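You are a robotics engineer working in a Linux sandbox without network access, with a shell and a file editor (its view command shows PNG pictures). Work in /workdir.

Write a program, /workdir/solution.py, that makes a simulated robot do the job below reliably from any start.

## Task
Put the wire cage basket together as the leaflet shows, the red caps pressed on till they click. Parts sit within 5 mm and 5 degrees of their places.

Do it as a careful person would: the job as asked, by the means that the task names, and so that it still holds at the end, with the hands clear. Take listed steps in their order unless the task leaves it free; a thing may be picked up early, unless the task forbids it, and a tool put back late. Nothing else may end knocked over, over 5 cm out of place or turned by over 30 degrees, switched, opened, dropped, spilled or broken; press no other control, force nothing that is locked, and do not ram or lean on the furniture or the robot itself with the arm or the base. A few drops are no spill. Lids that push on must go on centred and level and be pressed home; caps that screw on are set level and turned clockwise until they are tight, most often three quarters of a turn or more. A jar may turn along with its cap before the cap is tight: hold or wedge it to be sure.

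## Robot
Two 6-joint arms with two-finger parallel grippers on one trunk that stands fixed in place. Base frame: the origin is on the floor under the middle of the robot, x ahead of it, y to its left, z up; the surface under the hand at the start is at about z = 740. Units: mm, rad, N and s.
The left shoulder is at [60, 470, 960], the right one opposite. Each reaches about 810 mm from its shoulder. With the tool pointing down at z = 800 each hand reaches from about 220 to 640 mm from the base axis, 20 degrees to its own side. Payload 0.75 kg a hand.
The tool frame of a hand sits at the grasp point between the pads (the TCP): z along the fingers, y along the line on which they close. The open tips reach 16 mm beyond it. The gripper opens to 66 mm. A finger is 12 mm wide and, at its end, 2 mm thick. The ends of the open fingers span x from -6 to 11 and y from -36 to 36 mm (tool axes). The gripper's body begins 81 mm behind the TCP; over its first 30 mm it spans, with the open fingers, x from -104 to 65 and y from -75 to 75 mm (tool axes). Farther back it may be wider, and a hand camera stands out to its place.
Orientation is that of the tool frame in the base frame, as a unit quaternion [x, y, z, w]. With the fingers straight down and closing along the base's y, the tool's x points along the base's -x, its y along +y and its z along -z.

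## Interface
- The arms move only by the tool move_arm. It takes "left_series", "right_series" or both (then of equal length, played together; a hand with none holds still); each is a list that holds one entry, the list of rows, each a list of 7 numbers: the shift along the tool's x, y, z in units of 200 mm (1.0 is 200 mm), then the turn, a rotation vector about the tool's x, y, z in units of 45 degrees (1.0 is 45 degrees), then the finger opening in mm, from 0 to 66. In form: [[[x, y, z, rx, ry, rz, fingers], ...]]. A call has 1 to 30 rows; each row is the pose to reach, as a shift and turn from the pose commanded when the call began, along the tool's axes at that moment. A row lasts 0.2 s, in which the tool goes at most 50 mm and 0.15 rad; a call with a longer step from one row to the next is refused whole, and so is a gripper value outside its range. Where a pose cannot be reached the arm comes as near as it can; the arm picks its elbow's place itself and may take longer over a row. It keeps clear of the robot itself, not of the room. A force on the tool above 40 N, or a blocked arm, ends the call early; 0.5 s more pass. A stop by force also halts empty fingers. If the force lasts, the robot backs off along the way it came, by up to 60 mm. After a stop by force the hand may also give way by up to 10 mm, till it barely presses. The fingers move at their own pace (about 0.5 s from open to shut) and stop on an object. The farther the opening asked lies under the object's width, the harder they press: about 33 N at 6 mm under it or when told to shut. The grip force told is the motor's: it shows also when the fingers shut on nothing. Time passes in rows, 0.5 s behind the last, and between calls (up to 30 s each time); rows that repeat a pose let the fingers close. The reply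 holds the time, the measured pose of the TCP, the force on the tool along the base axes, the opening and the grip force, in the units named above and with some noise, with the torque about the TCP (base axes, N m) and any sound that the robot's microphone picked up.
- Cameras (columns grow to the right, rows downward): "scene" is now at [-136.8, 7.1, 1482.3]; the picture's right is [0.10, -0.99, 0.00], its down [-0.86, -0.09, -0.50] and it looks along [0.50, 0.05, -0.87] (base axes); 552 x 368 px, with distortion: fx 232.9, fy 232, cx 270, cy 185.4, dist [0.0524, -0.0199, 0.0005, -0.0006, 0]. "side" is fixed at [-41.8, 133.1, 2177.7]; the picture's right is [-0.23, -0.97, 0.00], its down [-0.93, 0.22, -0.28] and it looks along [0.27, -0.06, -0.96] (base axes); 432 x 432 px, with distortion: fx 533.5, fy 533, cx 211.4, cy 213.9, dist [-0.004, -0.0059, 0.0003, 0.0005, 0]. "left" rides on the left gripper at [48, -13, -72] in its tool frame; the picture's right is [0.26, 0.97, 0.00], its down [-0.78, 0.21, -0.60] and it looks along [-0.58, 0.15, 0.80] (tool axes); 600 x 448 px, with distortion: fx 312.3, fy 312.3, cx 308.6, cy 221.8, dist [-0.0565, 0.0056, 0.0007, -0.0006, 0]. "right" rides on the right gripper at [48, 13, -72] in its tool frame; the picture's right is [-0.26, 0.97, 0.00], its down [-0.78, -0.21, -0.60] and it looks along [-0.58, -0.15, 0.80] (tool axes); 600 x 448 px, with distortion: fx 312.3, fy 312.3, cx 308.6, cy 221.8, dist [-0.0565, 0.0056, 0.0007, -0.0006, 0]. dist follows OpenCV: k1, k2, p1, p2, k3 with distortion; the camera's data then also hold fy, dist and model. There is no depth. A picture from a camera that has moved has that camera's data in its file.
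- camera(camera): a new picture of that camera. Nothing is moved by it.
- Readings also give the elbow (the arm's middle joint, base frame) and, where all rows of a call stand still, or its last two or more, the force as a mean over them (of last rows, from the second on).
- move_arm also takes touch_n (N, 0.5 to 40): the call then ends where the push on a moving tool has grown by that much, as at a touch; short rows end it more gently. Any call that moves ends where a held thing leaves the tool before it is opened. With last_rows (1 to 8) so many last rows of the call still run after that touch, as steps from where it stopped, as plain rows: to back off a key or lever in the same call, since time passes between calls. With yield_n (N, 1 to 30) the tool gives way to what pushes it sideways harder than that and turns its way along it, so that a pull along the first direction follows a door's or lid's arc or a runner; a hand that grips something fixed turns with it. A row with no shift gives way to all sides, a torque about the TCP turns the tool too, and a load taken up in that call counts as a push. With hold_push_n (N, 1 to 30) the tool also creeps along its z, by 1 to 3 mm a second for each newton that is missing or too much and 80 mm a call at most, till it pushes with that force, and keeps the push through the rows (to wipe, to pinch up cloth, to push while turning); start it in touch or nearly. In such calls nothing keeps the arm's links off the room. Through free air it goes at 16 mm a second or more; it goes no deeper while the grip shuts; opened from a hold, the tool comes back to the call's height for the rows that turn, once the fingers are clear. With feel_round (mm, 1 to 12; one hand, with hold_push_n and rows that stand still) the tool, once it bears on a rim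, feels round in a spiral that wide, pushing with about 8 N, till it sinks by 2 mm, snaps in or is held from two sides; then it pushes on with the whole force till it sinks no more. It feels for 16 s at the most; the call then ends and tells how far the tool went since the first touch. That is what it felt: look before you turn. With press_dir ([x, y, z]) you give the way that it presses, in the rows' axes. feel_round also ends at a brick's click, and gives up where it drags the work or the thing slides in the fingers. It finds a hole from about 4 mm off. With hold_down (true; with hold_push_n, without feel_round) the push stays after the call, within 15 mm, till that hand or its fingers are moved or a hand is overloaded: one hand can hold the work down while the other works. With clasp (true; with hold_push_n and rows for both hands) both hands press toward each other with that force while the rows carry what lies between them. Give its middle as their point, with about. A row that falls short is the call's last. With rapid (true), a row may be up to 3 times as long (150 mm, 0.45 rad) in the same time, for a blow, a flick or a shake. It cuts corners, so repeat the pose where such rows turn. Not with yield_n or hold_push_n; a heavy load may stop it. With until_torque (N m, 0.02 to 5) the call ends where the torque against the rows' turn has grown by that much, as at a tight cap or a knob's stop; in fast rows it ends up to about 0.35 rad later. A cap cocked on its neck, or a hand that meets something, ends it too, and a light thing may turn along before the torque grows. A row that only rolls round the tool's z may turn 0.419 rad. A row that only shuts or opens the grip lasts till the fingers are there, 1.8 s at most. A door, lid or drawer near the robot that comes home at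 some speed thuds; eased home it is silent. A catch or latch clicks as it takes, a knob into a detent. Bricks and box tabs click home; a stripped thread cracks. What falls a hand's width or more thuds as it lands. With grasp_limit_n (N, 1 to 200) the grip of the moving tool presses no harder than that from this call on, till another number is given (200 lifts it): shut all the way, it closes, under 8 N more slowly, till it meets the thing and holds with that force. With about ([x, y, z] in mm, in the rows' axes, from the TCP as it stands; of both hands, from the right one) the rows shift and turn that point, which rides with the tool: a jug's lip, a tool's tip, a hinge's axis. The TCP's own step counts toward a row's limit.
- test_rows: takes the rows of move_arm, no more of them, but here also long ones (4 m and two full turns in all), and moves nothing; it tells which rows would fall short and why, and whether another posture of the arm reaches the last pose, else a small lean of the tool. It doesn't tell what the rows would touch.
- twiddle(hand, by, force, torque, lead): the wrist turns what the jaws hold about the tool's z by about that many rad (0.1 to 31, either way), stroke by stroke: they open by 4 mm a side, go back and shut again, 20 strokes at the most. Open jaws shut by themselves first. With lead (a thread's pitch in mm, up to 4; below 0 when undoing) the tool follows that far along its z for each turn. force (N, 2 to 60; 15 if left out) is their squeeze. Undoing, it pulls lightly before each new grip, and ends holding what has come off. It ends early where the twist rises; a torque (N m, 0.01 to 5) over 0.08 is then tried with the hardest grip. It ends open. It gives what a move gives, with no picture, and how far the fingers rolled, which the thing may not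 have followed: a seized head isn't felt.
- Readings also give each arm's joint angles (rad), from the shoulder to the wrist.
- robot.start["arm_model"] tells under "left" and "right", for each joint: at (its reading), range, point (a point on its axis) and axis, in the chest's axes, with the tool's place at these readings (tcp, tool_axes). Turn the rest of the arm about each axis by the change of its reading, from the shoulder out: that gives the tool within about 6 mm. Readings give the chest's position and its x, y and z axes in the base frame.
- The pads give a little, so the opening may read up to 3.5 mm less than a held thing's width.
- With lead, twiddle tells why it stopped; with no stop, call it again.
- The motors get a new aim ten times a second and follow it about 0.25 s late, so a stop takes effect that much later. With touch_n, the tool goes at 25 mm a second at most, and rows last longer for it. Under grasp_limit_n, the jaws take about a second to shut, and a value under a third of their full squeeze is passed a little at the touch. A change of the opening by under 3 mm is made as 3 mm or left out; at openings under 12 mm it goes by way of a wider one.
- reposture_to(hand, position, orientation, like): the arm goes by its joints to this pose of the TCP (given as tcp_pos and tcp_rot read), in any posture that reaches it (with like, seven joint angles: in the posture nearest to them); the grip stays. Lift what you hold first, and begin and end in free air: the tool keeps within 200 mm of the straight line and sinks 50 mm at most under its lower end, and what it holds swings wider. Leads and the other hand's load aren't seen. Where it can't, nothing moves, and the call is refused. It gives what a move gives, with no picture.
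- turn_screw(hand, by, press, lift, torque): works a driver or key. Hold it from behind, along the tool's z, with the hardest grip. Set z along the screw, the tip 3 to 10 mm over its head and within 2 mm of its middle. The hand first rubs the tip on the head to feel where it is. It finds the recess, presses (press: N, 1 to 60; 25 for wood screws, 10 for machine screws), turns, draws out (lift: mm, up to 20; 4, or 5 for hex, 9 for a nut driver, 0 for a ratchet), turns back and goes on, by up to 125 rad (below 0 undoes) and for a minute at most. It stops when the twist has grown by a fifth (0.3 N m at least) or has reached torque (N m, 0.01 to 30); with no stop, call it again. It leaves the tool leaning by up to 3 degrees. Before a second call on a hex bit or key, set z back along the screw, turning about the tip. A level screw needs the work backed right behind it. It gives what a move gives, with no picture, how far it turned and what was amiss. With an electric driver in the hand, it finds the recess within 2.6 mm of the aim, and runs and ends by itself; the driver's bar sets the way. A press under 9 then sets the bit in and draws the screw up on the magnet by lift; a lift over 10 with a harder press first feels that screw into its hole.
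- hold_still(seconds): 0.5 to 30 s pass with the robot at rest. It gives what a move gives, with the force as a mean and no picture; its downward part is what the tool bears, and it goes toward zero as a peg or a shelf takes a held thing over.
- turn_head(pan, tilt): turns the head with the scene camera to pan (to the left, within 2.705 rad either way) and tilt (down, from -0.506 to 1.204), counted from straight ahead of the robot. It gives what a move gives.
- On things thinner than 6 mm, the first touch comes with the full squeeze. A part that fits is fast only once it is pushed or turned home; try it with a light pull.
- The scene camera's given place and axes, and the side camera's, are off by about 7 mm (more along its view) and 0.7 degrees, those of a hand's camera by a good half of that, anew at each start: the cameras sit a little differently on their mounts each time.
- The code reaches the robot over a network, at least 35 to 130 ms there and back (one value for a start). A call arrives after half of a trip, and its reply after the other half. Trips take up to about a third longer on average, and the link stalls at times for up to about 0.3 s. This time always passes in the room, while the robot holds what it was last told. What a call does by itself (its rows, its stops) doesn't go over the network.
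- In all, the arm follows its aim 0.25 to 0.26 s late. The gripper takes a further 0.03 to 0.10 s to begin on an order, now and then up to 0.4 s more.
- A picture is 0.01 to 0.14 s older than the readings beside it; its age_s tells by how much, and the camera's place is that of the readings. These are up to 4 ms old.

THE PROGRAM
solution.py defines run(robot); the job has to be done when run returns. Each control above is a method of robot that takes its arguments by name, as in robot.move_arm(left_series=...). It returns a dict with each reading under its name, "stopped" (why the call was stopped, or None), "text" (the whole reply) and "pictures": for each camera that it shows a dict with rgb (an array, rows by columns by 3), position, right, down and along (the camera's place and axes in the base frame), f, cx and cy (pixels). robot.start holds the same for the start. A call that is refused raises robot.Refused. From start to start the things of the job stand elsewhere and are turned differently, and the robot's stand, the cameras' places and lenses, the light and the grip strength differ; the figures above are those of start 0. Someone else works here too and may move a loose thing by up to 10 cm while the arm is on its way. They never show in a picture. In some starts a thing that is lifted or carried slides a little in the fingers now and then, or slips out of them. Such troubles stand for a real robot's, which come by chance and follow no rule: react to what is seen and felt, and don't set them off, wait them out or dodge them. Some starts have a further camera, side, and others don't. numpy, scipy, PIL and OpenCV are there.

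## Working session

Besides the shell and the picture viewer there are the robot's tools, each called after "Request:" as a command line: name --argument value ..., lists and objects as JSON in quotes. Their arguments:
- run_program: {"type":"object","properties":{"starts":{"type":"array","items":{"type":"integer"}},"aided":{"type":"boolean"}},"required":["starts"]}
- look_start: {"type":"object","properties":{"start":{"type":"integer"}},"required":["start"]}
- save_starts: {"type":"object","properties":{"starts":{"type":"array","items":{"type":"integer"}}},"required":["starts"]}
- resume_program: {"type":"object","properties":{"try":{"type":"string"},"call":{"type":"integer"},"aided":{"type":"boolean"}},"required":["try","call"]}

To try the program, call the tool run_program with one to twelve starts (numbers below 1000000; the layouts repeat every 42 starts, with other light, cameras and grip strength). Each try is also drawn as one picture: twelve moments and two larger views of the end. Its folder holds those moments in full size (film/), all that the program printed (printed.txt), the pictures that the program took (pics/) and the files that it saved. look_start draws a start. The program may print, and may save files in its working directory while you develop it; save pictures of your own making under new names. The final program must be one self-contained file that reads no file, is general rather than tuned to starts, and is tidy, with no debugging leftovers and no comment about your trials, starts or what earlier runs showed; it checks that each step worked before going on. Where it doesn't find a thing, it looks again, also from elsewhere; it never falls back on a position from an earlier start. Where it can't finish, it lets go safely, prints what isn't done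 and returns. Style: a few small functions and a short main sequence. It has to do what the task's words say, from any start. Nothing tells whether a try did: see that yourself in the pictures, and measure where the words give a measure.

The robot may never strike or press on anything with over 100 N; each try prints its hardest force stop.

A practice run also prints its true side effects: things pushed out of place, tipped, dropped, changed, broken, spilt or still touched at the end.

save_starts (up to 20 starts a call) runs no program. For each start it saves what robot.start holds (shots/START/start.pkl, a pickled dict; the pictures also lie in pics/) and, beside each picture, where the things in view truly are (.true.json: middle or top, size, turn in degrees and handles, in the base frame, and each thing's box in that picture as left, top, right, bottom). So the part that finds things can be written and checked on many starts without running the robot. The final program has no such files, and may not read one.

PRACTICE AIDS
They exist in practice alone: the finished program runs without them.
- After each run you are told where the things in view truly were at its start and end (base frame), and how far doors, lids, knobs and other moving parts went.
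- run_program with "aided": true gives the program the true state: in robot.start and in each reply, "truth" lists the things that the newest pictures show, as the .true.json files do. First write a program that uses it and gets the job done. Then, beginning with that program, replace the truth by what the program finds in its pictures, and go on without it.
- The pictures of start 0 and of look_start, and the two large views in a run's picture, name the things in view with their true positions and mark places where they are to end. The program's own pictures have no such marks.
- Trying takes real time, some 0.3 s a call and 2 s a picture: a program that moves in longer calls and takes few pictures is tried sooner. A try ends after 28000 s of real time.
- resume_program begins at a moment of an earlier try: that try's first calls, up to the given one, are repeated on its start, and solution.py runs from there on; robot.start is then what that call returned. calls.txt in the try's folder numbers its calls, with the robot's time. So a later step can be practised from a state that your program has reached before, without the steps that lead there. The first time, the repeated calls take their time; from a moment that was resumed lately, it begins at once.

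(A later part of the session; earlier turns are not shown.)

View /tmp/m.png

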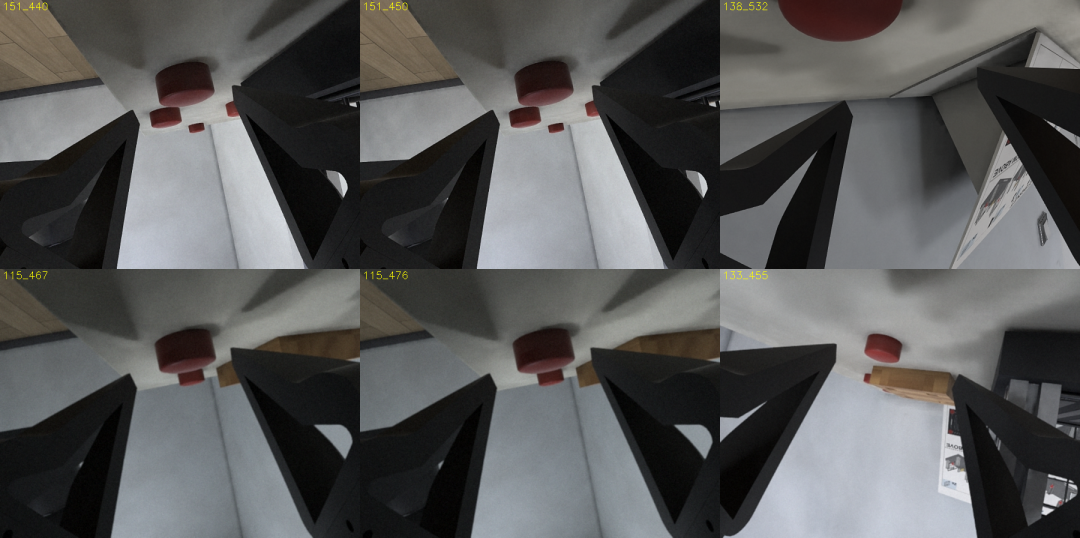

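```bash
cd /workdir; ls; ls dev dev/src; wc dev/src/*
```

```text
dev
pics
runs
shots
solution.py
start0
dev:
base0.py
build.py
c1.py
d1.py
dbg.py
dry.py
e1.py
eps
ev.py
evrun.sh
evs.py
ex10.py
ex11.py
ex2.py
ex3.py
ex4.py
ex5.py
ex6.py
ex7.py
ex8.py
ex9.py
f1.py
f2.py
fill_layouts.py
findtest.py
g2.py
g3.py
geo.py
h1.py
hooks.py
j1.py
j2.py
j3.py
j4.py
j5.py
j6.py
k1.py
layouts.pkl
layouts.py
lg.sh
lib.py
m1.py
m2.py
mont.py
old
plantest.py
poses.pkl
r1.py
reach.py
replay.py
rp.py
s1.py
s2.py
src
sub.py
t1.py
t10.py
t11.py
t12.py
t13.py
t14.py
t2.py
t3.py
t4.py
t5.py
t6.py
t7.py
t8.py
t9.py
topv.py

dev/src:
00_head.py
10_kin.py
20_shape.py
25_things.py
30_view.py
40_filter.py
50_arm.py
60_room.py
65_find.py
68_route.py
70_plan.py
75_survey.py
78_hunt.py
80_skills.py
90_main.py
   64   208  1699 dev/src/00_head.py
   39   265  1894 dev/src/10_kin.py
   62   354  2770 dev/src/20_shape.py
  194  1602 10660 dev/src/25_things.py
  133   987  7730 dev/src/30_view.py
  147   890  7696 dev/src/40_filter.py
  197  1228 10303 dev/src/50_arm.py
  109   567  5081 dev/src/60_room.py
   55   410  3206 dev/src/65_find.py
   86   544  4254 dev/src/68_route.py
  176  1299  9996 dev/src/70_plan.py
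   81   498  4065 dev/src/75_survey.py
  144  1090  8746 dev/src/78_hunt.py
  293  1573 12709 dev/src/80_skills.py
  137   756  6100 dev/src/90_main.py
 1917 12271 96909 total
```

```bash
cd /workdir/dev; cat src/30_view.py; cat src/60_room.py
```

```text
# ---------------------------------------------------------------- pictures

class View:
    """One picture with its lens."""

    def __init__(self, picture):
        self.image = cv2.GaussianBlur(picture['rgb'].astype(np.float32), (0, 0), 0.7)
        self.size = np.array(self.image.shape[1::-1])
        self.focal = np.array([picture['f'], picture.get('fy', picture['f'])])
        self.centre = np.array([picture['cx'], picture['cy']])
        self.dist = picture.get('dist', np.zeros(5))
        axes = np.array([picture['right'], picture['down'], picture['along']]).T
        self.told = make_pose(Rotation.from_matrix(axes).as_matrix(), picture['position'])
        self.dark = 0.38 * np.percentile(self.image[::4, ::4], 85)
        self.grain = max(0.4, np.median(np.abs(np.diff(self.image.mean(2), axis=1))))

    def project(self, points):
        """Pixels of points given in the camera's frame."""
        x, y = np.moveaxis(points[..., :2] / np.maximum(points[..., 2:], 1), -1, 0)
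        k1, k2, p1, p2, k3 = self.dist
        r2 = np.minimum(x * x + y * y, 3)
        scale = 1 + r2 * (k1 + r2 * (k2 + r2 * k3)) + 2 * p1 * y + 2 * p2 * x
        return np.stack([x * scale + p2 * r2, y * scale + p1 * r2], -1) * self.focal + self.centre

    def shows(self, pixels, margin=4):
        return np.all((pixels > margin) & (pixels < self.size - 1 - margin), axis=-1)

    def colours(self, pixels):
        return cv2.remap(self.image, pixels.astype(np.float32), None, cv2.INTER_LINEAR, borderMode=cv2.BORDER_REPLICATE)


def edge_samples(view, shape, pose):
    """Points along the edges that a shape may show, given its pose in the camera's frame."""
    a, b = apply(pose, shape.edges[:, :3]), apply(pose, shape.edges[:, 3:6])
    for near, far in ((a, b), (b, a)):
        cut = (near[:, 2] < 15) & (far[:, 2] > 15)
        near[cut] += (far - near)[cut] * (15 - near[cut, 2:]) / (far - near)[cut, 2:]
    length = np.linalg.norm(view.project(a) - view.project(b), axis=1) * (a[:, 2] > 14)
    count = np.ceil(np.minimum(length, 2000) / 7).astype(int)
    edge = np.repeat(np.arange(len(a)), count)
    share = (np.arange(len(edge)) - np.repeat(np.cumsum(count) - count, count) + 0.5) / count[edge]
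    share = share * a[edge, 2] / (share * a[edge, 2] + (1 - share) * b[edge, 2])
    point = a[edge] + share[:, None] * (b - a)[edge]
    pixel = view.project(point)
    normal = unit(view.project(point + 0.1 * unit(b - a)[edge]) - pixel)[:, ::-1] * [-1, 1]
    first, second = (np.sum((view.project(point + shape.edges[edge, k:k + 3] @ pose[:3, :3].T / 100) - pixel)
                            * normal, axis=1) * 100 for k in (6, 9))
    normal *= np.where(first + second > 0, -1, 1)[:, None]
    tone, radius = shape.edges[edge, 12:].T
    outline = (first * second >= 0) | (np.minimum(abs(first), abs(second)) < 0.3)
    sharp, half_width = shape.sharp[edge], radius * view.focal[0] / point[:, 2]
    clear = np.where(outline, np.maximum(abs(first), abs(second)) > 2.5 * sharp,
                     sharp & (np.minimum(abs(first), abs(second)) > 3))
    keep = np.where(tone == WIRE, (half_width > 0.6) & (abs(first) > 2 * half_width + 5), clear) & view.shows(pixel)
    return select(dict(edge=edge, share=share, point=point, pixel=pixel, normal=normal, half_width=half_width,
                       tone=np.where(outline, tone, ANY), red=tone == RED, weight=np.minimum(1, length[edge] / 7)), keep)


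def contrast_due(view, samples):
    """Which samples should show: wires and dark things get lost against a dark background."""
    sides = samples['pixel'][:, None] + (samples['half_width'][:, None, None] + 3) * samples['normal'][:, None] * [[-1], [1]]
    light = np.sum(view.colours(sides).mean(2) > view.dark, axis=1)
    return np.isin(samples['tone'], (ANY, RED)) | (light > (samples['tone'] == WIRE))


def overlap(samples):
    """For each sample, how many would be drawn to the same spot of an edge in the picture."""
    pixel, normal, weight = samples['pixel'], samples['normal'], samples['weight']
    pairs = KDTree(pixel).query_pairs(3.7, output_type='ndarray')
    a, b = np.r_[pairs, pairs[:, ::-1]].T
    same = (abs(np.sum((pixel[a] - pixel[b]) * normal[a], 1)) < 2) & (abs(np.sum(normal[a] * normal[b], 1)) > 0.98)
    return np.maximum(1, weight + np.bincount(a, same * weight[b], len(weight)))


def select(samples, keep):
    return {key: values[keep] for key, values in samples.items()}


def free_share(points, shape, pose, grow):
    """The share of the way from the camera to each point (camera frame) that is free of a shape's solids."""
    result = np.ones(len(points))
    eye, rays = inverse(pose)[:3, 3], points @ pose[:3, :3]
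    directions = unit(rays)
    for planes, middle, radius in shape.solids:
        offset = middle - eye
        near = np.flatnonzero(offset @ offset - np.maximum(directions @ offset, 0) ** 2 < (radius + 2 * abs(grow)) ** 2)
        if len(near):
            rate = rays[near] @ planes[:, :3].T + 1e-9
            meet = -(planes[:, :3] @ eye + planes[:, 3] - grow) / rate
            enter, leave = np.where(rate < 0, meet, 0).max(1), np.where(rate > 0, meet, 1).min(1)
            result[near] = np.minimum(result[near], np.where(enter < leave, enter, 1))
    return result


def hidden(points, shape, pose, grow=-0.15):
    return free_share(points, shape, pose, grow) < 1


def edge_response(view, samples, reach):
    """How much the picture looks like each sample's edge, pixel by pixel along the sample's normal."""
    half = np.clip(samples['half_width'], 1.2, 14)
    pad = int(half.max()) + 2
    steps = np.arange(-reach - pad, reach + pad + 1)
    line = samples['pixel'][:, None] + steps[:, None] * samples['normal'][:, None]
    along = samples['normal'][:, None, ::-1] * [-1, 1]
    colours = sum(view.colours(line + k * along) for k in (-2.4, -0.8, 0.8, 2.4)) / 4
    slope, red_inside = np.gradient(colours, axis=1), np.roll(7 - 10 * colours[..., 1] / (colours[..., 0] + 1), 3, axis=1)
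    grey, tone = slope.mean(2), samples['tone'][:, None]
    columns = np.arange(len(steps), dtype=np.float32)
    rows = np.repeat(np.arange(len(grey), dtype=np.float32)[:, None], len(steps), 1)
    rise, fall = (cv2.remap(np.maximum(side * grey, 0), (columns + side * half[:, None]).astype(np.float32), rows,
                            cv2.INTER_CUBIC).clip(0) for side in (1, -1))
    response = np.select([tone == BLACK, tone == DARKER, tone == LIGHTER, tone == RED, tone == WIRE],
                         [grey / 2, grey * 1.5, -grey * 1.5, slope @ np.float32([-0.6, 0.3, 0.3]), np.sqrt(rise * fall) / 1.5],
                         np.hypot(grey, 0.3 * (slope[..., 0] - slope[..., 2])))
    response[samples['red']] *= red_inside[samples['red']].clip(0, 1)
    return response[:, pad:-pad] / view.grain


def nearest_edges(response):
    """For each pixel along each normal: the offset of the nearest clear edge, and how sure that edge is."""
    left, right = np.roll(response, 1, 1), np.roll(response, -1, 1)
    peak = (response > left) & (response >= right) & (response > np.maximum(2, 0.35 * maximum_filter1d(response, 9)))
    peak[:, [0, -1]] = False
    columns, last = np.arange(response.shape[1]), response.shape[1] - 1
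    before = np.maximum.accumulate(np.where(peak, columns, -999), axis=1)
    after = np.minimum.accumulate(np.where(peak, columns, 999)[:, ::-1], axis=1)[:, ::-1]
    nearest = np.where(columns - before <= after - columns, before, after).clip(0, last)
    offset = columns - last / 2 + 0.5 * (right - left) / np.where(peak, 2 * response - left - right, 1e9)
    sure = peak * response ** 2 / (response ** 2 + 12)
    return np.take_along_axis(offset, nearest, 1), np.take_along_axis(sure, nearest, 1)



# ---------------------------------------------------------------- the room

def is_misfit(seen, share):
    return seen * (0.35 - share) > 5


class Room:
    """The robot, the things, and the belief that ties them together."""

    def __init__(self, robot):
        self.robot, self.belief, self.troubles = robot, Belief(), (Trouble, robot.Refused)
        self.arms = [Arm(self, 'left'), Arm(self, 'right')]
        self.head = Frame(self.belief, None, np.eye(4), doubt_of((8, 8, 12), 0.9))
        self.things, self.front, self.wall = [], 300.0, 760.0
        self.seated, self.snaps, self.pulls, self.lost = {}, 0, 0, None

    def take(self, reply):
        for arm in self.arms:
            arm.take(reply)
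        self.snaps += 'snap' in reply['text'] or 'click' in reply['text']
        return reply

    def add(self, kind, parent, local, doubt):
        self.things.append(Frame(self.belief, parent, local, doubt, kind))
        return self.things[-1]

    def all(self, kind):
        return [thing for thing in self.things if thing.kind is kind]

    def other(self, arm):
        return self.arms[arm is self.arms[0]]

    def screens(self, viewer, things=(), grow=0):
        """What may block a camera's view: the arms, and some things."""
        arms = [screen for arm in self.arms for screen in arm.screens(arm is viewer)]
        return arms + [(thing.kind.far, thing.pose, grow) for thing in things]

    def picture(self, arm=None):
        """A picture from an arm's camera, or else from the head's."""
        name = arm.side if arm else 'scene'
        view = View(self.robot.camera(camera=name)['pictures'][name])
        if arm:
            arm.read(arm.q, view.told @ inverse(arm.camera.local), 0.002)
        else:
            self.head.local = view.told
        return view, arm.camera if arm else self.head

    def look(self, arm=None, but=()):
        return self.study(*self.picture(arm), but)

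    def study(self, view, camera, but=()):
        """Learns from the things that fit a picture. Gives each thing's samples in view and the share that fit."""
        def observe(left_out):
            things = [thing for thing in self.things if thing not in left_out]
            return belief.observe(view, camera, things, self.screens(camera.parent, left_out))

        belief = self.belief
        before = belief.mean.copy(), belief.cov
        fits = observe(but)
        misfits = [thing for thing in fits if is_misfit(*fits[thing])]
        if len(misfits) == len(fits):
            belief.mean, belief.cov = before
        elif misfits or belief.surprise > 35:
            belief.mean, belief.cov = before
            self.relax(6 * (belief.surprise > 35))
            fits |= observe([*but, *misfits])
        self.relax(1)
        return fits

    def choose(self, picture, frame, guesses, favour=1):
        """Moves a frame by the one of some guesses (a motion and its doubt) that fits a picture best; the first is favoured."""
        belief, riders = self.belief, [thing for thing in self.things if thing.rides_on(frame)]
        before, best = (belief.mean, belief.cov, frame.local), (-np.inf, None)
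        for number, (motion, doubt) in enumerate(guesses):
            belief.mean, belief.cov, frame.local = map(np.copy, before)
            frame.move(motion, doubt)
            state = belief.mean.copy(), belief.cov, frame.local
            fits = belief.observe(*picture, self.things, self.screens(picture[1].parent))
            score = sum(seen * (share - 0.25) for seen, share in map(fits.get, riders)) - belief.surprise / 10
            score += (number == 0) * favour * (2 + 0.15 * abs(score))
            best = max(best, (score, state, number), key=lambda entry: entry[0])
        belief.mean, belief.cov, frame.local = best[1]
        if best[2]: note('chose', best[2], 'for', riders[0].kind.name)  # DEV

    def relax(self, scale):
        """Lets a little doubt creep back in, so that no false match is believed for good."""
        for arm in self.arms:
            self.belief.fade(arm.offsets, 1, scale * 0.015 * DEG)
            arm.camera.loosen(scale * doubt_of(0.02, 0.005))
        for thing in self.things:
            thing.loosen(scale * (doubt_of(0.03, 0.03) if thing.parent else doubt_of((0.1, 0.1, 0), (0, 0, 0.06))))

    def obstacles(self, but=(), more=()):
        """The table, the wall, the robot's stand and the things."""
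        fixed = [(0, 2000, -2000, 2000, 0, TABLE), (self.wall, 2000, -2000, 2000, 0, 2000), (-900, 185, -900, 900, 0, 835)]
        things = [(thing.pose, thing.kind.bulk) for thing in self.things if thing not in but]
        return Boxes([(np.eye(4), fixed), *things, *more])


def gauge_camera(room, arm):
    """Learns where a hand's camera sits from the outlines of its fingers."""
    for opening in (24, OPEN):
        arm.grip(opening)
        arm.pads.put(arm, np.eye(4), doubt_of(0.15, 0.05))
        arm.pads.kind = Kind('fingers', finger_shape(arm.width, True), HAND_BULK)
        room.belief.observe(*room.picture(arm), [arm.pads], [])
    arm.pads.kind = None
```

```bash
cd /workdir/dev; cat src/80_skills.py src/90_main.py
```

```text
# ---------------------------------------------------------------- handling the parts

HOVER = 24.0


class Seat:
    """A part's place on a base, which it enters from a depth above."""

    def __init__(self, kind, base, local, depth):
        self.kind, self.base, self.local, self.depth = kind, base, local, depth

    @property
    def pose(self):
        return self.base.pose @ self.local

    def offset(self, part):
        """The shift and turn of a part from the seat."""
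        steps = [to_step(inverse(self.pose) @ part.pose @ twin) for twin in self.kind.twins]
        return min(steps, key=lambda step: np.linalg.norm(step[3:])) * [1, 1, 1, 1, 1, self.kind is not CAP]

    def aside(self, part):
        """How far a part's feet are from being right over their places."""
        feet = self.kind.feet
        return np.linalg.norm((apply(from_step(self.offset(part)), feet) - feet)[:, :2], axis=1).max()


def sight(room, picture, *things):
    """Makes sure of some things by a picture, allowing that they may have been pushed along the table."""
    for frame in room.things:
        if not frame.parent and any(thing.rides_on(frame) for thing in things):
            room.choose(picture, frame, [(np.eye(4), scale * doubt_of((1, 1, 0), (0, 0, 0.6))) for scale in (0.3, 7)])
    fits = room.study(*picture)
    for thing in things:
        if is_misfit(*fits[thing]):
            room.lost = thing.parent and thing
            raise Trouble(f'the {thing.kind.name} is not where it should be')


def slips(arm):
    """Guesses at how a load has slid and swung between the pads: not at all, a little, back again, or downward."""
    def in_grip(motion):
        part = Boxes([(pads.on_parent @ motion @ arm.load.on_parent, arm.load.kind.bulk)])
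        return part.clearance(apply(PAD, [(0, 0, 0), (0, 0, 9)])) < 3

    pads, still, swing = arm.pads, np.eye(4), 5 if arm.load.kind.is_wire_at(arm.grasp) else 1
    down, slight = -unit(pads.pose[2, :3] * [1, 0, 1]), doubt_of((2, 0.1, 2), (swing, 4, 1))
    slides = [shift(*down * mm) @ turn('y', angle * DEG) for mm in (3, 22) for angle in range(-28, 29, 14)]
    guesses = [(still, doubt_of(0, 0)), (still, slight), (inverse(pads.on_parent) @ PAD, slight)]
    return guesses + [(slide, doubt_of((5, 0.1, 5), (0.3 * swing, 5, 1))) for slide in slides if in_grip(slide)]


def watch(room, arm, *others):
    """Has the other hand's camera make sure how a load sits in the fingers, and where some other things are."""
    part, grasp = arm.load, arm.grasp
    check_hold(arm)
    picture = room.picture(room.other(arm))
    room.choose(picture, arm.pads, slips(arm))
    sight(room, picture, part, *others)
    if np.any(abs(to_step(inverse(grasp @ PAD) @ arm.grasp @ PAD)) > doubt_of(12, 15)):
        room.lost = part if part.kind in PANELS else None
        raise Trouble(f'the {part.kind.name} has slid in the fingers')


def inspect(room, arm, against, drop=0.0):
    """Brings the other hand's camera to where it best sees a load against some frame, and looks."""
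    part = arm.load
    arm.pads.loosen(doubt_of((2, 0.1, 2), (0.7, 1.5, 0.4)))
    motion = relative_motion(part, against, apply(part.pose, part.kind.feet))
    turn_to(room, room.other(arm), part.pose[:3, 3], motion[[0, 1, 3, 4]], drop)
    watch(room, arm, *{against} & {*room.things})


def settle(arm, goal, point, mm=1.0):
    """Nudges the tool till a point that rides with it is in place."""
    for _ in range(6):
        place = apply(arm.pose, point)
        if np.all(abs(miss(arm.pose, goal, place)) < doubt_of((mm, mm, 2), (1.4 * arm.lean, 1.4 * arm.lean, 0.5))):
            break
        arm.nudge(goal, place)


def hover(arm, pose, height, mm):
    """Nudges a load till its foot is a height over a pose."""
    settle(arm, pose @ shift(z=height) @ arm.grasp, inverse(arm.grasp)[:3, 3], mm)


def check_hold(arm):
    if not arm.holds:
        raise Trouble(f'the {arm.load.kind.name} has slipped out of the {arm.side} hand')


def carry(room, arm, pose):
    travel(room, arm, arm.joints_to(pose @ arm.grasp))
    check_hold(arm)


def close_on(room, arm, part, grasp):
    """Brings the fingers round a part, looking on the way, and shuts them."""
    planned = part.pose @ grasp
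    travel(room, arm, arm.joints_to(planned @ shift(z=-STAND_OFF)), OPEN)
    for back in (30, 0):
        sight(room, room.picture(arm), part)
        if np.any(abs(to_step(inverse(planned) @ part.pose @ grasp)) > doubt_of(12, 8)):
            raise Trouble(f'the {part.kind.name} has moved')
        arm.glide(part.pose @ grasp @ shift(z=-back), opening_for(part.kind, grasp))
    settle(arm, part.pose @ grasp, PAD[:3, 3])
    arm.span = part.kind.width_at(grasp)
    if arm.span == PLATE:   # so thin an edge is caught only with the fingertips right down
        arm.glide(part.pose @ grasp @ shift(z=6))
    arm.grip(0)
    note('gripped', arm.width, true_of(part))  # DEV
    if not arm.holds:
        let_go(arm)
        raise Trouble(f'the {arm.side} hand missed the {part.kind.name}')


def take_hold(room, arm, part, grasp):
    close_on(room, arm, part, grasp)
    held = inverse(arm.pose) @ part.pose
    arm.pads.put(arm, PAD, doubt_of((1, 0.5, 1), (1.5, 2, 1.5)))
    part.put(arm.pads, inverse(PAD) @ shift(y=-(held @ grasp @ PAD)[1, 3]) @ held, doubt_of(0.1, 0.05))
    arm.load = part


def let_go(arm):
    """Opens the fingers and draws them back."""
    arm.load = None
    arm.grip(arm.span + 20)
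    arm.glide(arm.pose @ shift(z=-STAND_OFF))


def pick_up(room, parts, puts):
    """Takes one of some parts and draws it straight up till it is free."""
    part, (arm, grasp, *_) = plan_pick(room, parts, puts)
    obstacles, points = room.obstacles([part]), apply(part.pose, part.kind.points)
    lift = next(z for z in itertools.count(50, 10) if obstacles.clearance(points + [0, 0, z]) > 6)
    take_hold(room, arm, part, grasp)
    rest = arm.pose
    for z in () if part.kind is CAP else (8, 18, 28):
        arm.nudge(shift(z=z) @ rest, part.pose[:3, 3])
        if not arm.holds:
            arm.grip(OPEN)   # it has slid to the fingertips, or out: it sinks back into its holder
            check_hold(arm)
    arm.glide(shift(z=lift) @ rest)
    check_hold(arm)
    room.look(arm)


def bring_low(room, arm):
    """Brings a load down to the lowest free place over the table, where it can be let go."""
    obstacles, here, kind = room.obstacles([arm.load]), arm.pose, arm.load.kind
    riding = np.r_[hand_points(arm.span + 20), apply(inverse(arm.grasp), kind.points)]
    for z, x, y in itertools.product(range(0, 300, 4), range(80, 400, 60), range(0, 400, 60)):
        tool = make_pose(here[:3, :3], (room.front + x, y * np.sign(arm.shoulder[1]), TABLE + z))
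        q = arm.joints_to(tool)
        if strain(q) < 4 and obstacles.clearance(arm.points(q, riding)) > 2:
            return travel(room, arm, q)


def draw_nearer(room, deck):
    """Slides the deck some 3 cm toward the robot by one of its clips."""
    holds = by_cost(rate_grasps(room, DECK, deck.pose, 0, room.obstacles([deck])))
    if not holds:
        raise Trouble('the deck is out of reach')
    arm, grasp, *_ = holds[0]
    close_on(room, arm, deck, grasp)
    rest = arm.pose
    room.pulls += 1
    for pull in range(15, 61, 5):
        if rest[0, 3] - arm.pose[0, 3] < 28:
            arm.glide(shift(-pull) @ rest)
            note('  pull', arm.pose[:3, 3] - rest[:3, 3], true_of(deck))  # DEV
    arm.glide(arm.pose)
    deck.move(shift(*(arm.pose - rest)[:3, 3] @ deck.pose[:3, :2]), doubt_of((5, 5, 0), (0, 0, 4)))
    let_go(arm)
    park(room, arm)
    sight(room, room.picture(), deck)


def lower(arm, seat, twin, height, step):
    """Lowers the load in short steps to a height over its seat. Tells whether it got there."""
    part, stalls = arm.load, 0
    while stalls < 3:
        before = seat.offset(part)[2]
        if before < height + 2:
            return True
        arm.nudge(seat.pose @ twin @ shift(z=max(height, before - step)) @ arm.grasp, part.pose[:3, 3])
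        note('  lower', seat.offset(part) / doubt_of(1, 1), (arm.q - arm.aim) * 1000)  # DEV
        stalls = (stalls + 1) * (before - seat.offset(part)[2] < 1.5)
        if seat.aside(part) > 9:
            raise Trouble(f'the {part.kind.name} is pushed aside')
    return False


def pass_on(room, giver, puts):
    """Passes a load from hand to hand."""
    part, taker, given = giver.load, room.other(giver), Hold(giver, giver.grasp, giver.q, 0)
    plan = plan_handover(room, part, given, puts, HAND_GAP - 2) or plan_handover(room, part, given, puts, HAND_GAP - 7)
    if not plan:
        raise Trouble(f'the hands cannot pass the {part.kind.name} on')
    grasp, meeting = plan
    note('plan handover', taker.side, describe(grasp), meeting[:3, 3], meeting[2, :3])  # DEV
    carry(room, giver, meeting)
    inspect(room, giver, taker)
    take_hold(room, taker, part, grasp)
    let_go(giver)


def line_up(room, arm, seat, twin):
    """Brings a load to just over its seat, watched by the other hand's camera."""
    carry(room, arm, seat.pose @ twin @ shift(z=seat.depth + HOVER))
    inspect(room, arm, seat.base, seat.depth + HOVER)
    room.look(arm)
    for height in (14, 5, 5, 5):
        if strain(arm.joints_to(seat.pose @ twin @ shift(z=seat.depth) @ arm.grasp)) == np.inf:
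            raise Trouble(f'the {seat.kind.name} has turned too far in the fingers')
        hover(arm, seat.pose @ twin, seat.depth + height, height / 6)
        watch(room, arm)
        note('hover', seat.offset(arm.load) / doubt_of(1, 1), true_of(arm.load))  # DEV
        if height == 5 and seat.aside(arm.load) < 2:
            break


def lead_in(room, arm, seat, twin):
    """Lowers a load into its seat stage by stage, wiggling it where it sticks."""
    part, heights = arm.load, {max(seat.depth - way, 0) for way in (9, 22, seat.depth)}
    for height, step in zip(sorted(heights, reverse=True), (5, 7, 15)):
        if not lower(arm, seat, twin, height, step):
            note('wiggle', seat.offset(part) / doubt_of(1, 1), true_of(part))  # DEV
            arm.bias = 0.0
            hover(arm, seat.pose @ twin, seat.offset(part)[2] + 2.5, 0.7)
            arm.press(arm.q, 5, part.pose[:3, 3], sway=4)
            lower(arm, seat, twin, height, step)
        arm.pads.loosen(doubt_of((0.6, 0.1, 0.6), (0.5, 0.7, 0.3)))
        watch(room, arm)
        note('entered', seat.offset(part) / doubt_of(1, 1), true_of(part))  # DEV
        if seat.aside(part) > 6 or np.any(abs(seat.offset(part)) > doubt_of((6, 6, max(height + 4, seat.depth * 0.6)), 6)):
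            raise Trouble(f'the {part.kind.name} did not go in')


def press_home(room, arm, snaps):
    """Presses a load down: a cap harder and harder till it clicks, any other part lightly."""
    q, point, is_cap = arm.q, arm.load.pose[:3, 3], arm.load.kind is CAP
    for force in (3, 8, 12, 16, 20, 24, 28) if is_cap else (3,):
        if room.snaps == snaps:
            arm.press(q, force, point)
            note('  press', force, true_of(arm.load))  # DEV
    arm.press(arm.q, 0, point)
    if is_cap and room.snaps == snaps:
        raise Trouble('the cap did not click')


def put_in(room, arm, seat, twin, press):
    """Brings a load into a seat. If it does not go in, it is drawn out again."""
    snaps = room.snaps
    line_up(room, arm, seat, twin)
    try:
        lead_in(room, arm, seat, twin)
        if press:
            press_home(room, arm, snaps)
    except Trouble:
        if seat.kind is CAP and room.snaps > snaps:
            return
        if arm.holds:
            arm.get_in_step()
            arm.glide(shift(z=seat.depth + HOVER + 10 - seat.offset(arm.load)[2]) @ arm.pose, pace=0.2)
        raise


def leave_on(room, arm, seat, twin):
    """Leaves a load lying loose on a seat."""
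    note('plan relay', seat.pose[:3, 3])  # DEV
    put_in(room, arm, seat, twin, press=False)
    arm.load.put(seat.base, seat.local, doubt_of(1, 1))
    let_go(arm)


def insert(room, arm, seat, twin):
    """Puts a load in its seat, lets go, and looks whether it sits right."""
    part, other = arm.load, room.other(arm)
    put_in(room, arm, seat, twin, press=True)
    heights = np.arange(0, max(seat.offset(part)[2], 0) + 3, 6)
    part.put(seat.base, seat.local @ twin, doubt_of(0, 0))
    let_go(arm)
    picture = room.picture(other)
    room.choose(picture, part, [(shift(z=z), doubt_of((0.6, 0.6, 2), 2 if z else 0.7)) for z in heights])
    room.study(*picture)
    note('placed', seat.offset(part) / doubt_of(1, 1), true_of(part))  # DEV
    if np.any(abs(seat.offset(part)) > doubt_of(4, 4)):
        raise Trouble(f'the {part.kind.name} is not home')
    room.seated[seat] = part


# ---------------------------------------------------------------- the job

STEPS_A_PART = 20


def regroup(room):
    """Notes what the hands still hold, and takes the empty ones out of the way."""
    for arm in room.arms:
        arm.get_in_step()
        if arm.load and not arm.holds:
            note('DROP', arm.load.kind.name, arm.load.pose[:3, 3], true_of(arm.load))  # DEV
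            part, deck = arm.load, room.all(DECK)[0]
            if arm.opening < 1 < arm.width:
                bring_low(room, arm)
            fallen = shift(z=TABLE - apply(part.pose, part.kind.points)[:, 2].min()) @ part.pose
            part.put(deck, inverse(deck.pose) @ fallen, doubt_of(0, 0))
            room.lost = part
            let_go(arm)
    for arm in sorted(room.arms, key=lambda arm: room.belief.random.normal(-arm.width, 15)):
        if not arm.load:
            park(room, arm)


def loose_parts(room, kind, setbacks):
    """The parts of a kind that are still to be placed; one that is out of its holder comes first."""
    parts = [part for part in room.all(kind) if part not in room.seated.values()]
    if kind is CAP:
        room.things = [thing for thing in room.things if thing.parent or thing not in parts]
        return [cap for cap in parts if cap.parent] or [find(room, CAP, setbacks % 4) for _ in range(4 - len(room.all(CAP)))]
    return [part for part in parts if part.parent.kind is DECK] or parts


def relays(room, seat, puts, obstacles):
    """For a cap, the bare posts on which one hand can leave it for the other to bring it to its seat."""
    bare = set(room.all(POST)) - {cap.parent for cap in room.all(CAP)} - {seat.base} if seat.kind is CAP else []
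    return [stop for stop in cap_seats(bare) if rate_grasps(room, CAP, stop.pose, 50, obstacles).keys() & puts]


def too_far(room, deck):
    """Whether the deck has to come nearer for the hands to reach all its sockets."""
    spare, obstacles = shift(0 if room.pulls else 8), room.obstacles([deck, *room.all(POST)])
    sockets = frame_seats(deck)[:4]
    return room.pulls < 4 and not all(rate_grasps(room, POST, spare @ seat.pose, 36, obstacles) for seat in sockets)


def advance(room, seat, setbacks):
    """Takes the next step toward filling a seat: fetches a part, gets a better grasp on it, or puts it in."""
    arm = next((arm for arm in room.arms if arm.load), None)
    if not (arm or room.seated) and too_far(room, seat.base):
        return draw_nearer(room, seat.base)
    parts = [arm.load] if arm else loose_parts(room, seat.kind, setbacks)
    obstacles = room.obstacles(parts * (len(parts) == 1))
    puts = rate_grasps(room, seat.kind, seat.pose, seat.depth + 14, obstacles)
    stops = relays(room, seat, puts, obstacles)
    for stop in stops:
        holds = rate_grasps(room, CAP, stop.pose, 30, obstacles)
        puts = {key: hold._replace(cost=hold.cost + 30) for key, hold in holds.items()} | puts
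    if not arm:
        return pick_up(room, parts, puts)
    for stop in [seat] + stops:
        twin = rate_grasp(arm, seat.kind, arm.grasp, stop.pose, seat.depth + 8, obstacles, held=True)[1]
        if twin is not None:
            return (insert if stop is seat else leave_on)(room, arm, stop, twin)
    pass_on(room, arm, puts)


def fill(room, seat):
    """Gets a part into a seat, taking stock after each step and after any trouble."""
    troubles = []
    for _ in range(STEPS_A_PART):
        try:
            regroup(room)
            if seat in room.seated:
                return
            if troubles:
                find_again(room)
            if room.lost:
                find_lost(room)
            advance(room, seat, len(troubles))
        except room.troubles as trouble:
            note('TROUBLE', trouble)  # DEV
            troubles.append(trouble)
    raise Trouble(troubles[-1] if troubles else f'the hands get no fit grasp on the {seat.kind.name}')


def frame_seats(deck):
    """The seats of posts, divider, short panels and long panels, in the leaflet's order; of each, far ones first."""
    across = turn('z', np.pi / 2)
    steps = ([Seat(POST, deck, shift(sx * SOCKET_X, sy * SOCKET_Y, DECK_TOP - TENON), TENON) for sx, sy in CORNERS],
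             [Seat(DIVIDER, deck, shift(z=DECK_TOP) @ across, CLIP_TOP - DECK_TOP)],
             [Seat(SHORT, deck, shift(side * SOCKET_X, 0, DECK_TOP) @ across, POST_TOP - TENON) for side in (-1, 1)],
             [Seat(LONG, deck, shift(0, side * SOCKET_Y, DECK_TOP), POST_TOP - TENON) for side in (-1, 1)])
    return [seat for step in steps for seat in sorted(step, key=lambda seat: -seat.pose[0, 3])]


def cap_seats(posts):
    return [Seat(CAP, post, shift(z=POST_TOP), STUD_TOP - POST_TOP) for post in sorted(posts, key=lambda post: -post.pose[1, 3])]


def get_ready(room):
    """Gets to know the room, starting afresh after any trouble. Gives the deck."""
    for _ in range(2):
        with contextlib.suppress(*room.troubles):
            return survey(room)
        note('TROUBLE', 'in survey')  # DEV
    return survey(room)


def give_up(room, trouble):
    """Says what is not done, puts down what the hands hold and takes them clear."""
    placed = [seat.kind for seat in room.seated]
    wanting = [(count - placed.count(kind), kind.name) for kind, count in ((POST, 4), (DIVIDER, 1), (SHORT, 2), (LONG, 2), (CAP, 4))]
    print(f'Stopped, since {trouble}. Not in place:', ', '.join(f'{count} x {name}' for count, name in wanting if count) or 'nothing')
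    for arm in room.arms:
        try:
            if arm.load:
                bring_low(room, arm)
                let_go(arm)
            park(room, arm)
        except room.troubles as trouble:
            print(f'The {arm.side} hand is not clear: {trouble}.')


def run(robot):
    room = Room(robot)
    try:
        deck = get_ready(room)
        for seat in frame_seats(deck):
            fill(room, seat)
        for seat in cap_seats(room.all(POST)):
            fill(room, seat)
        note('DONE')  # DEV
    except room.troubles as trouble:
        note('TROUBLE GAVE UP', trouble)  # DEV
        give_up(room, trouble)
```

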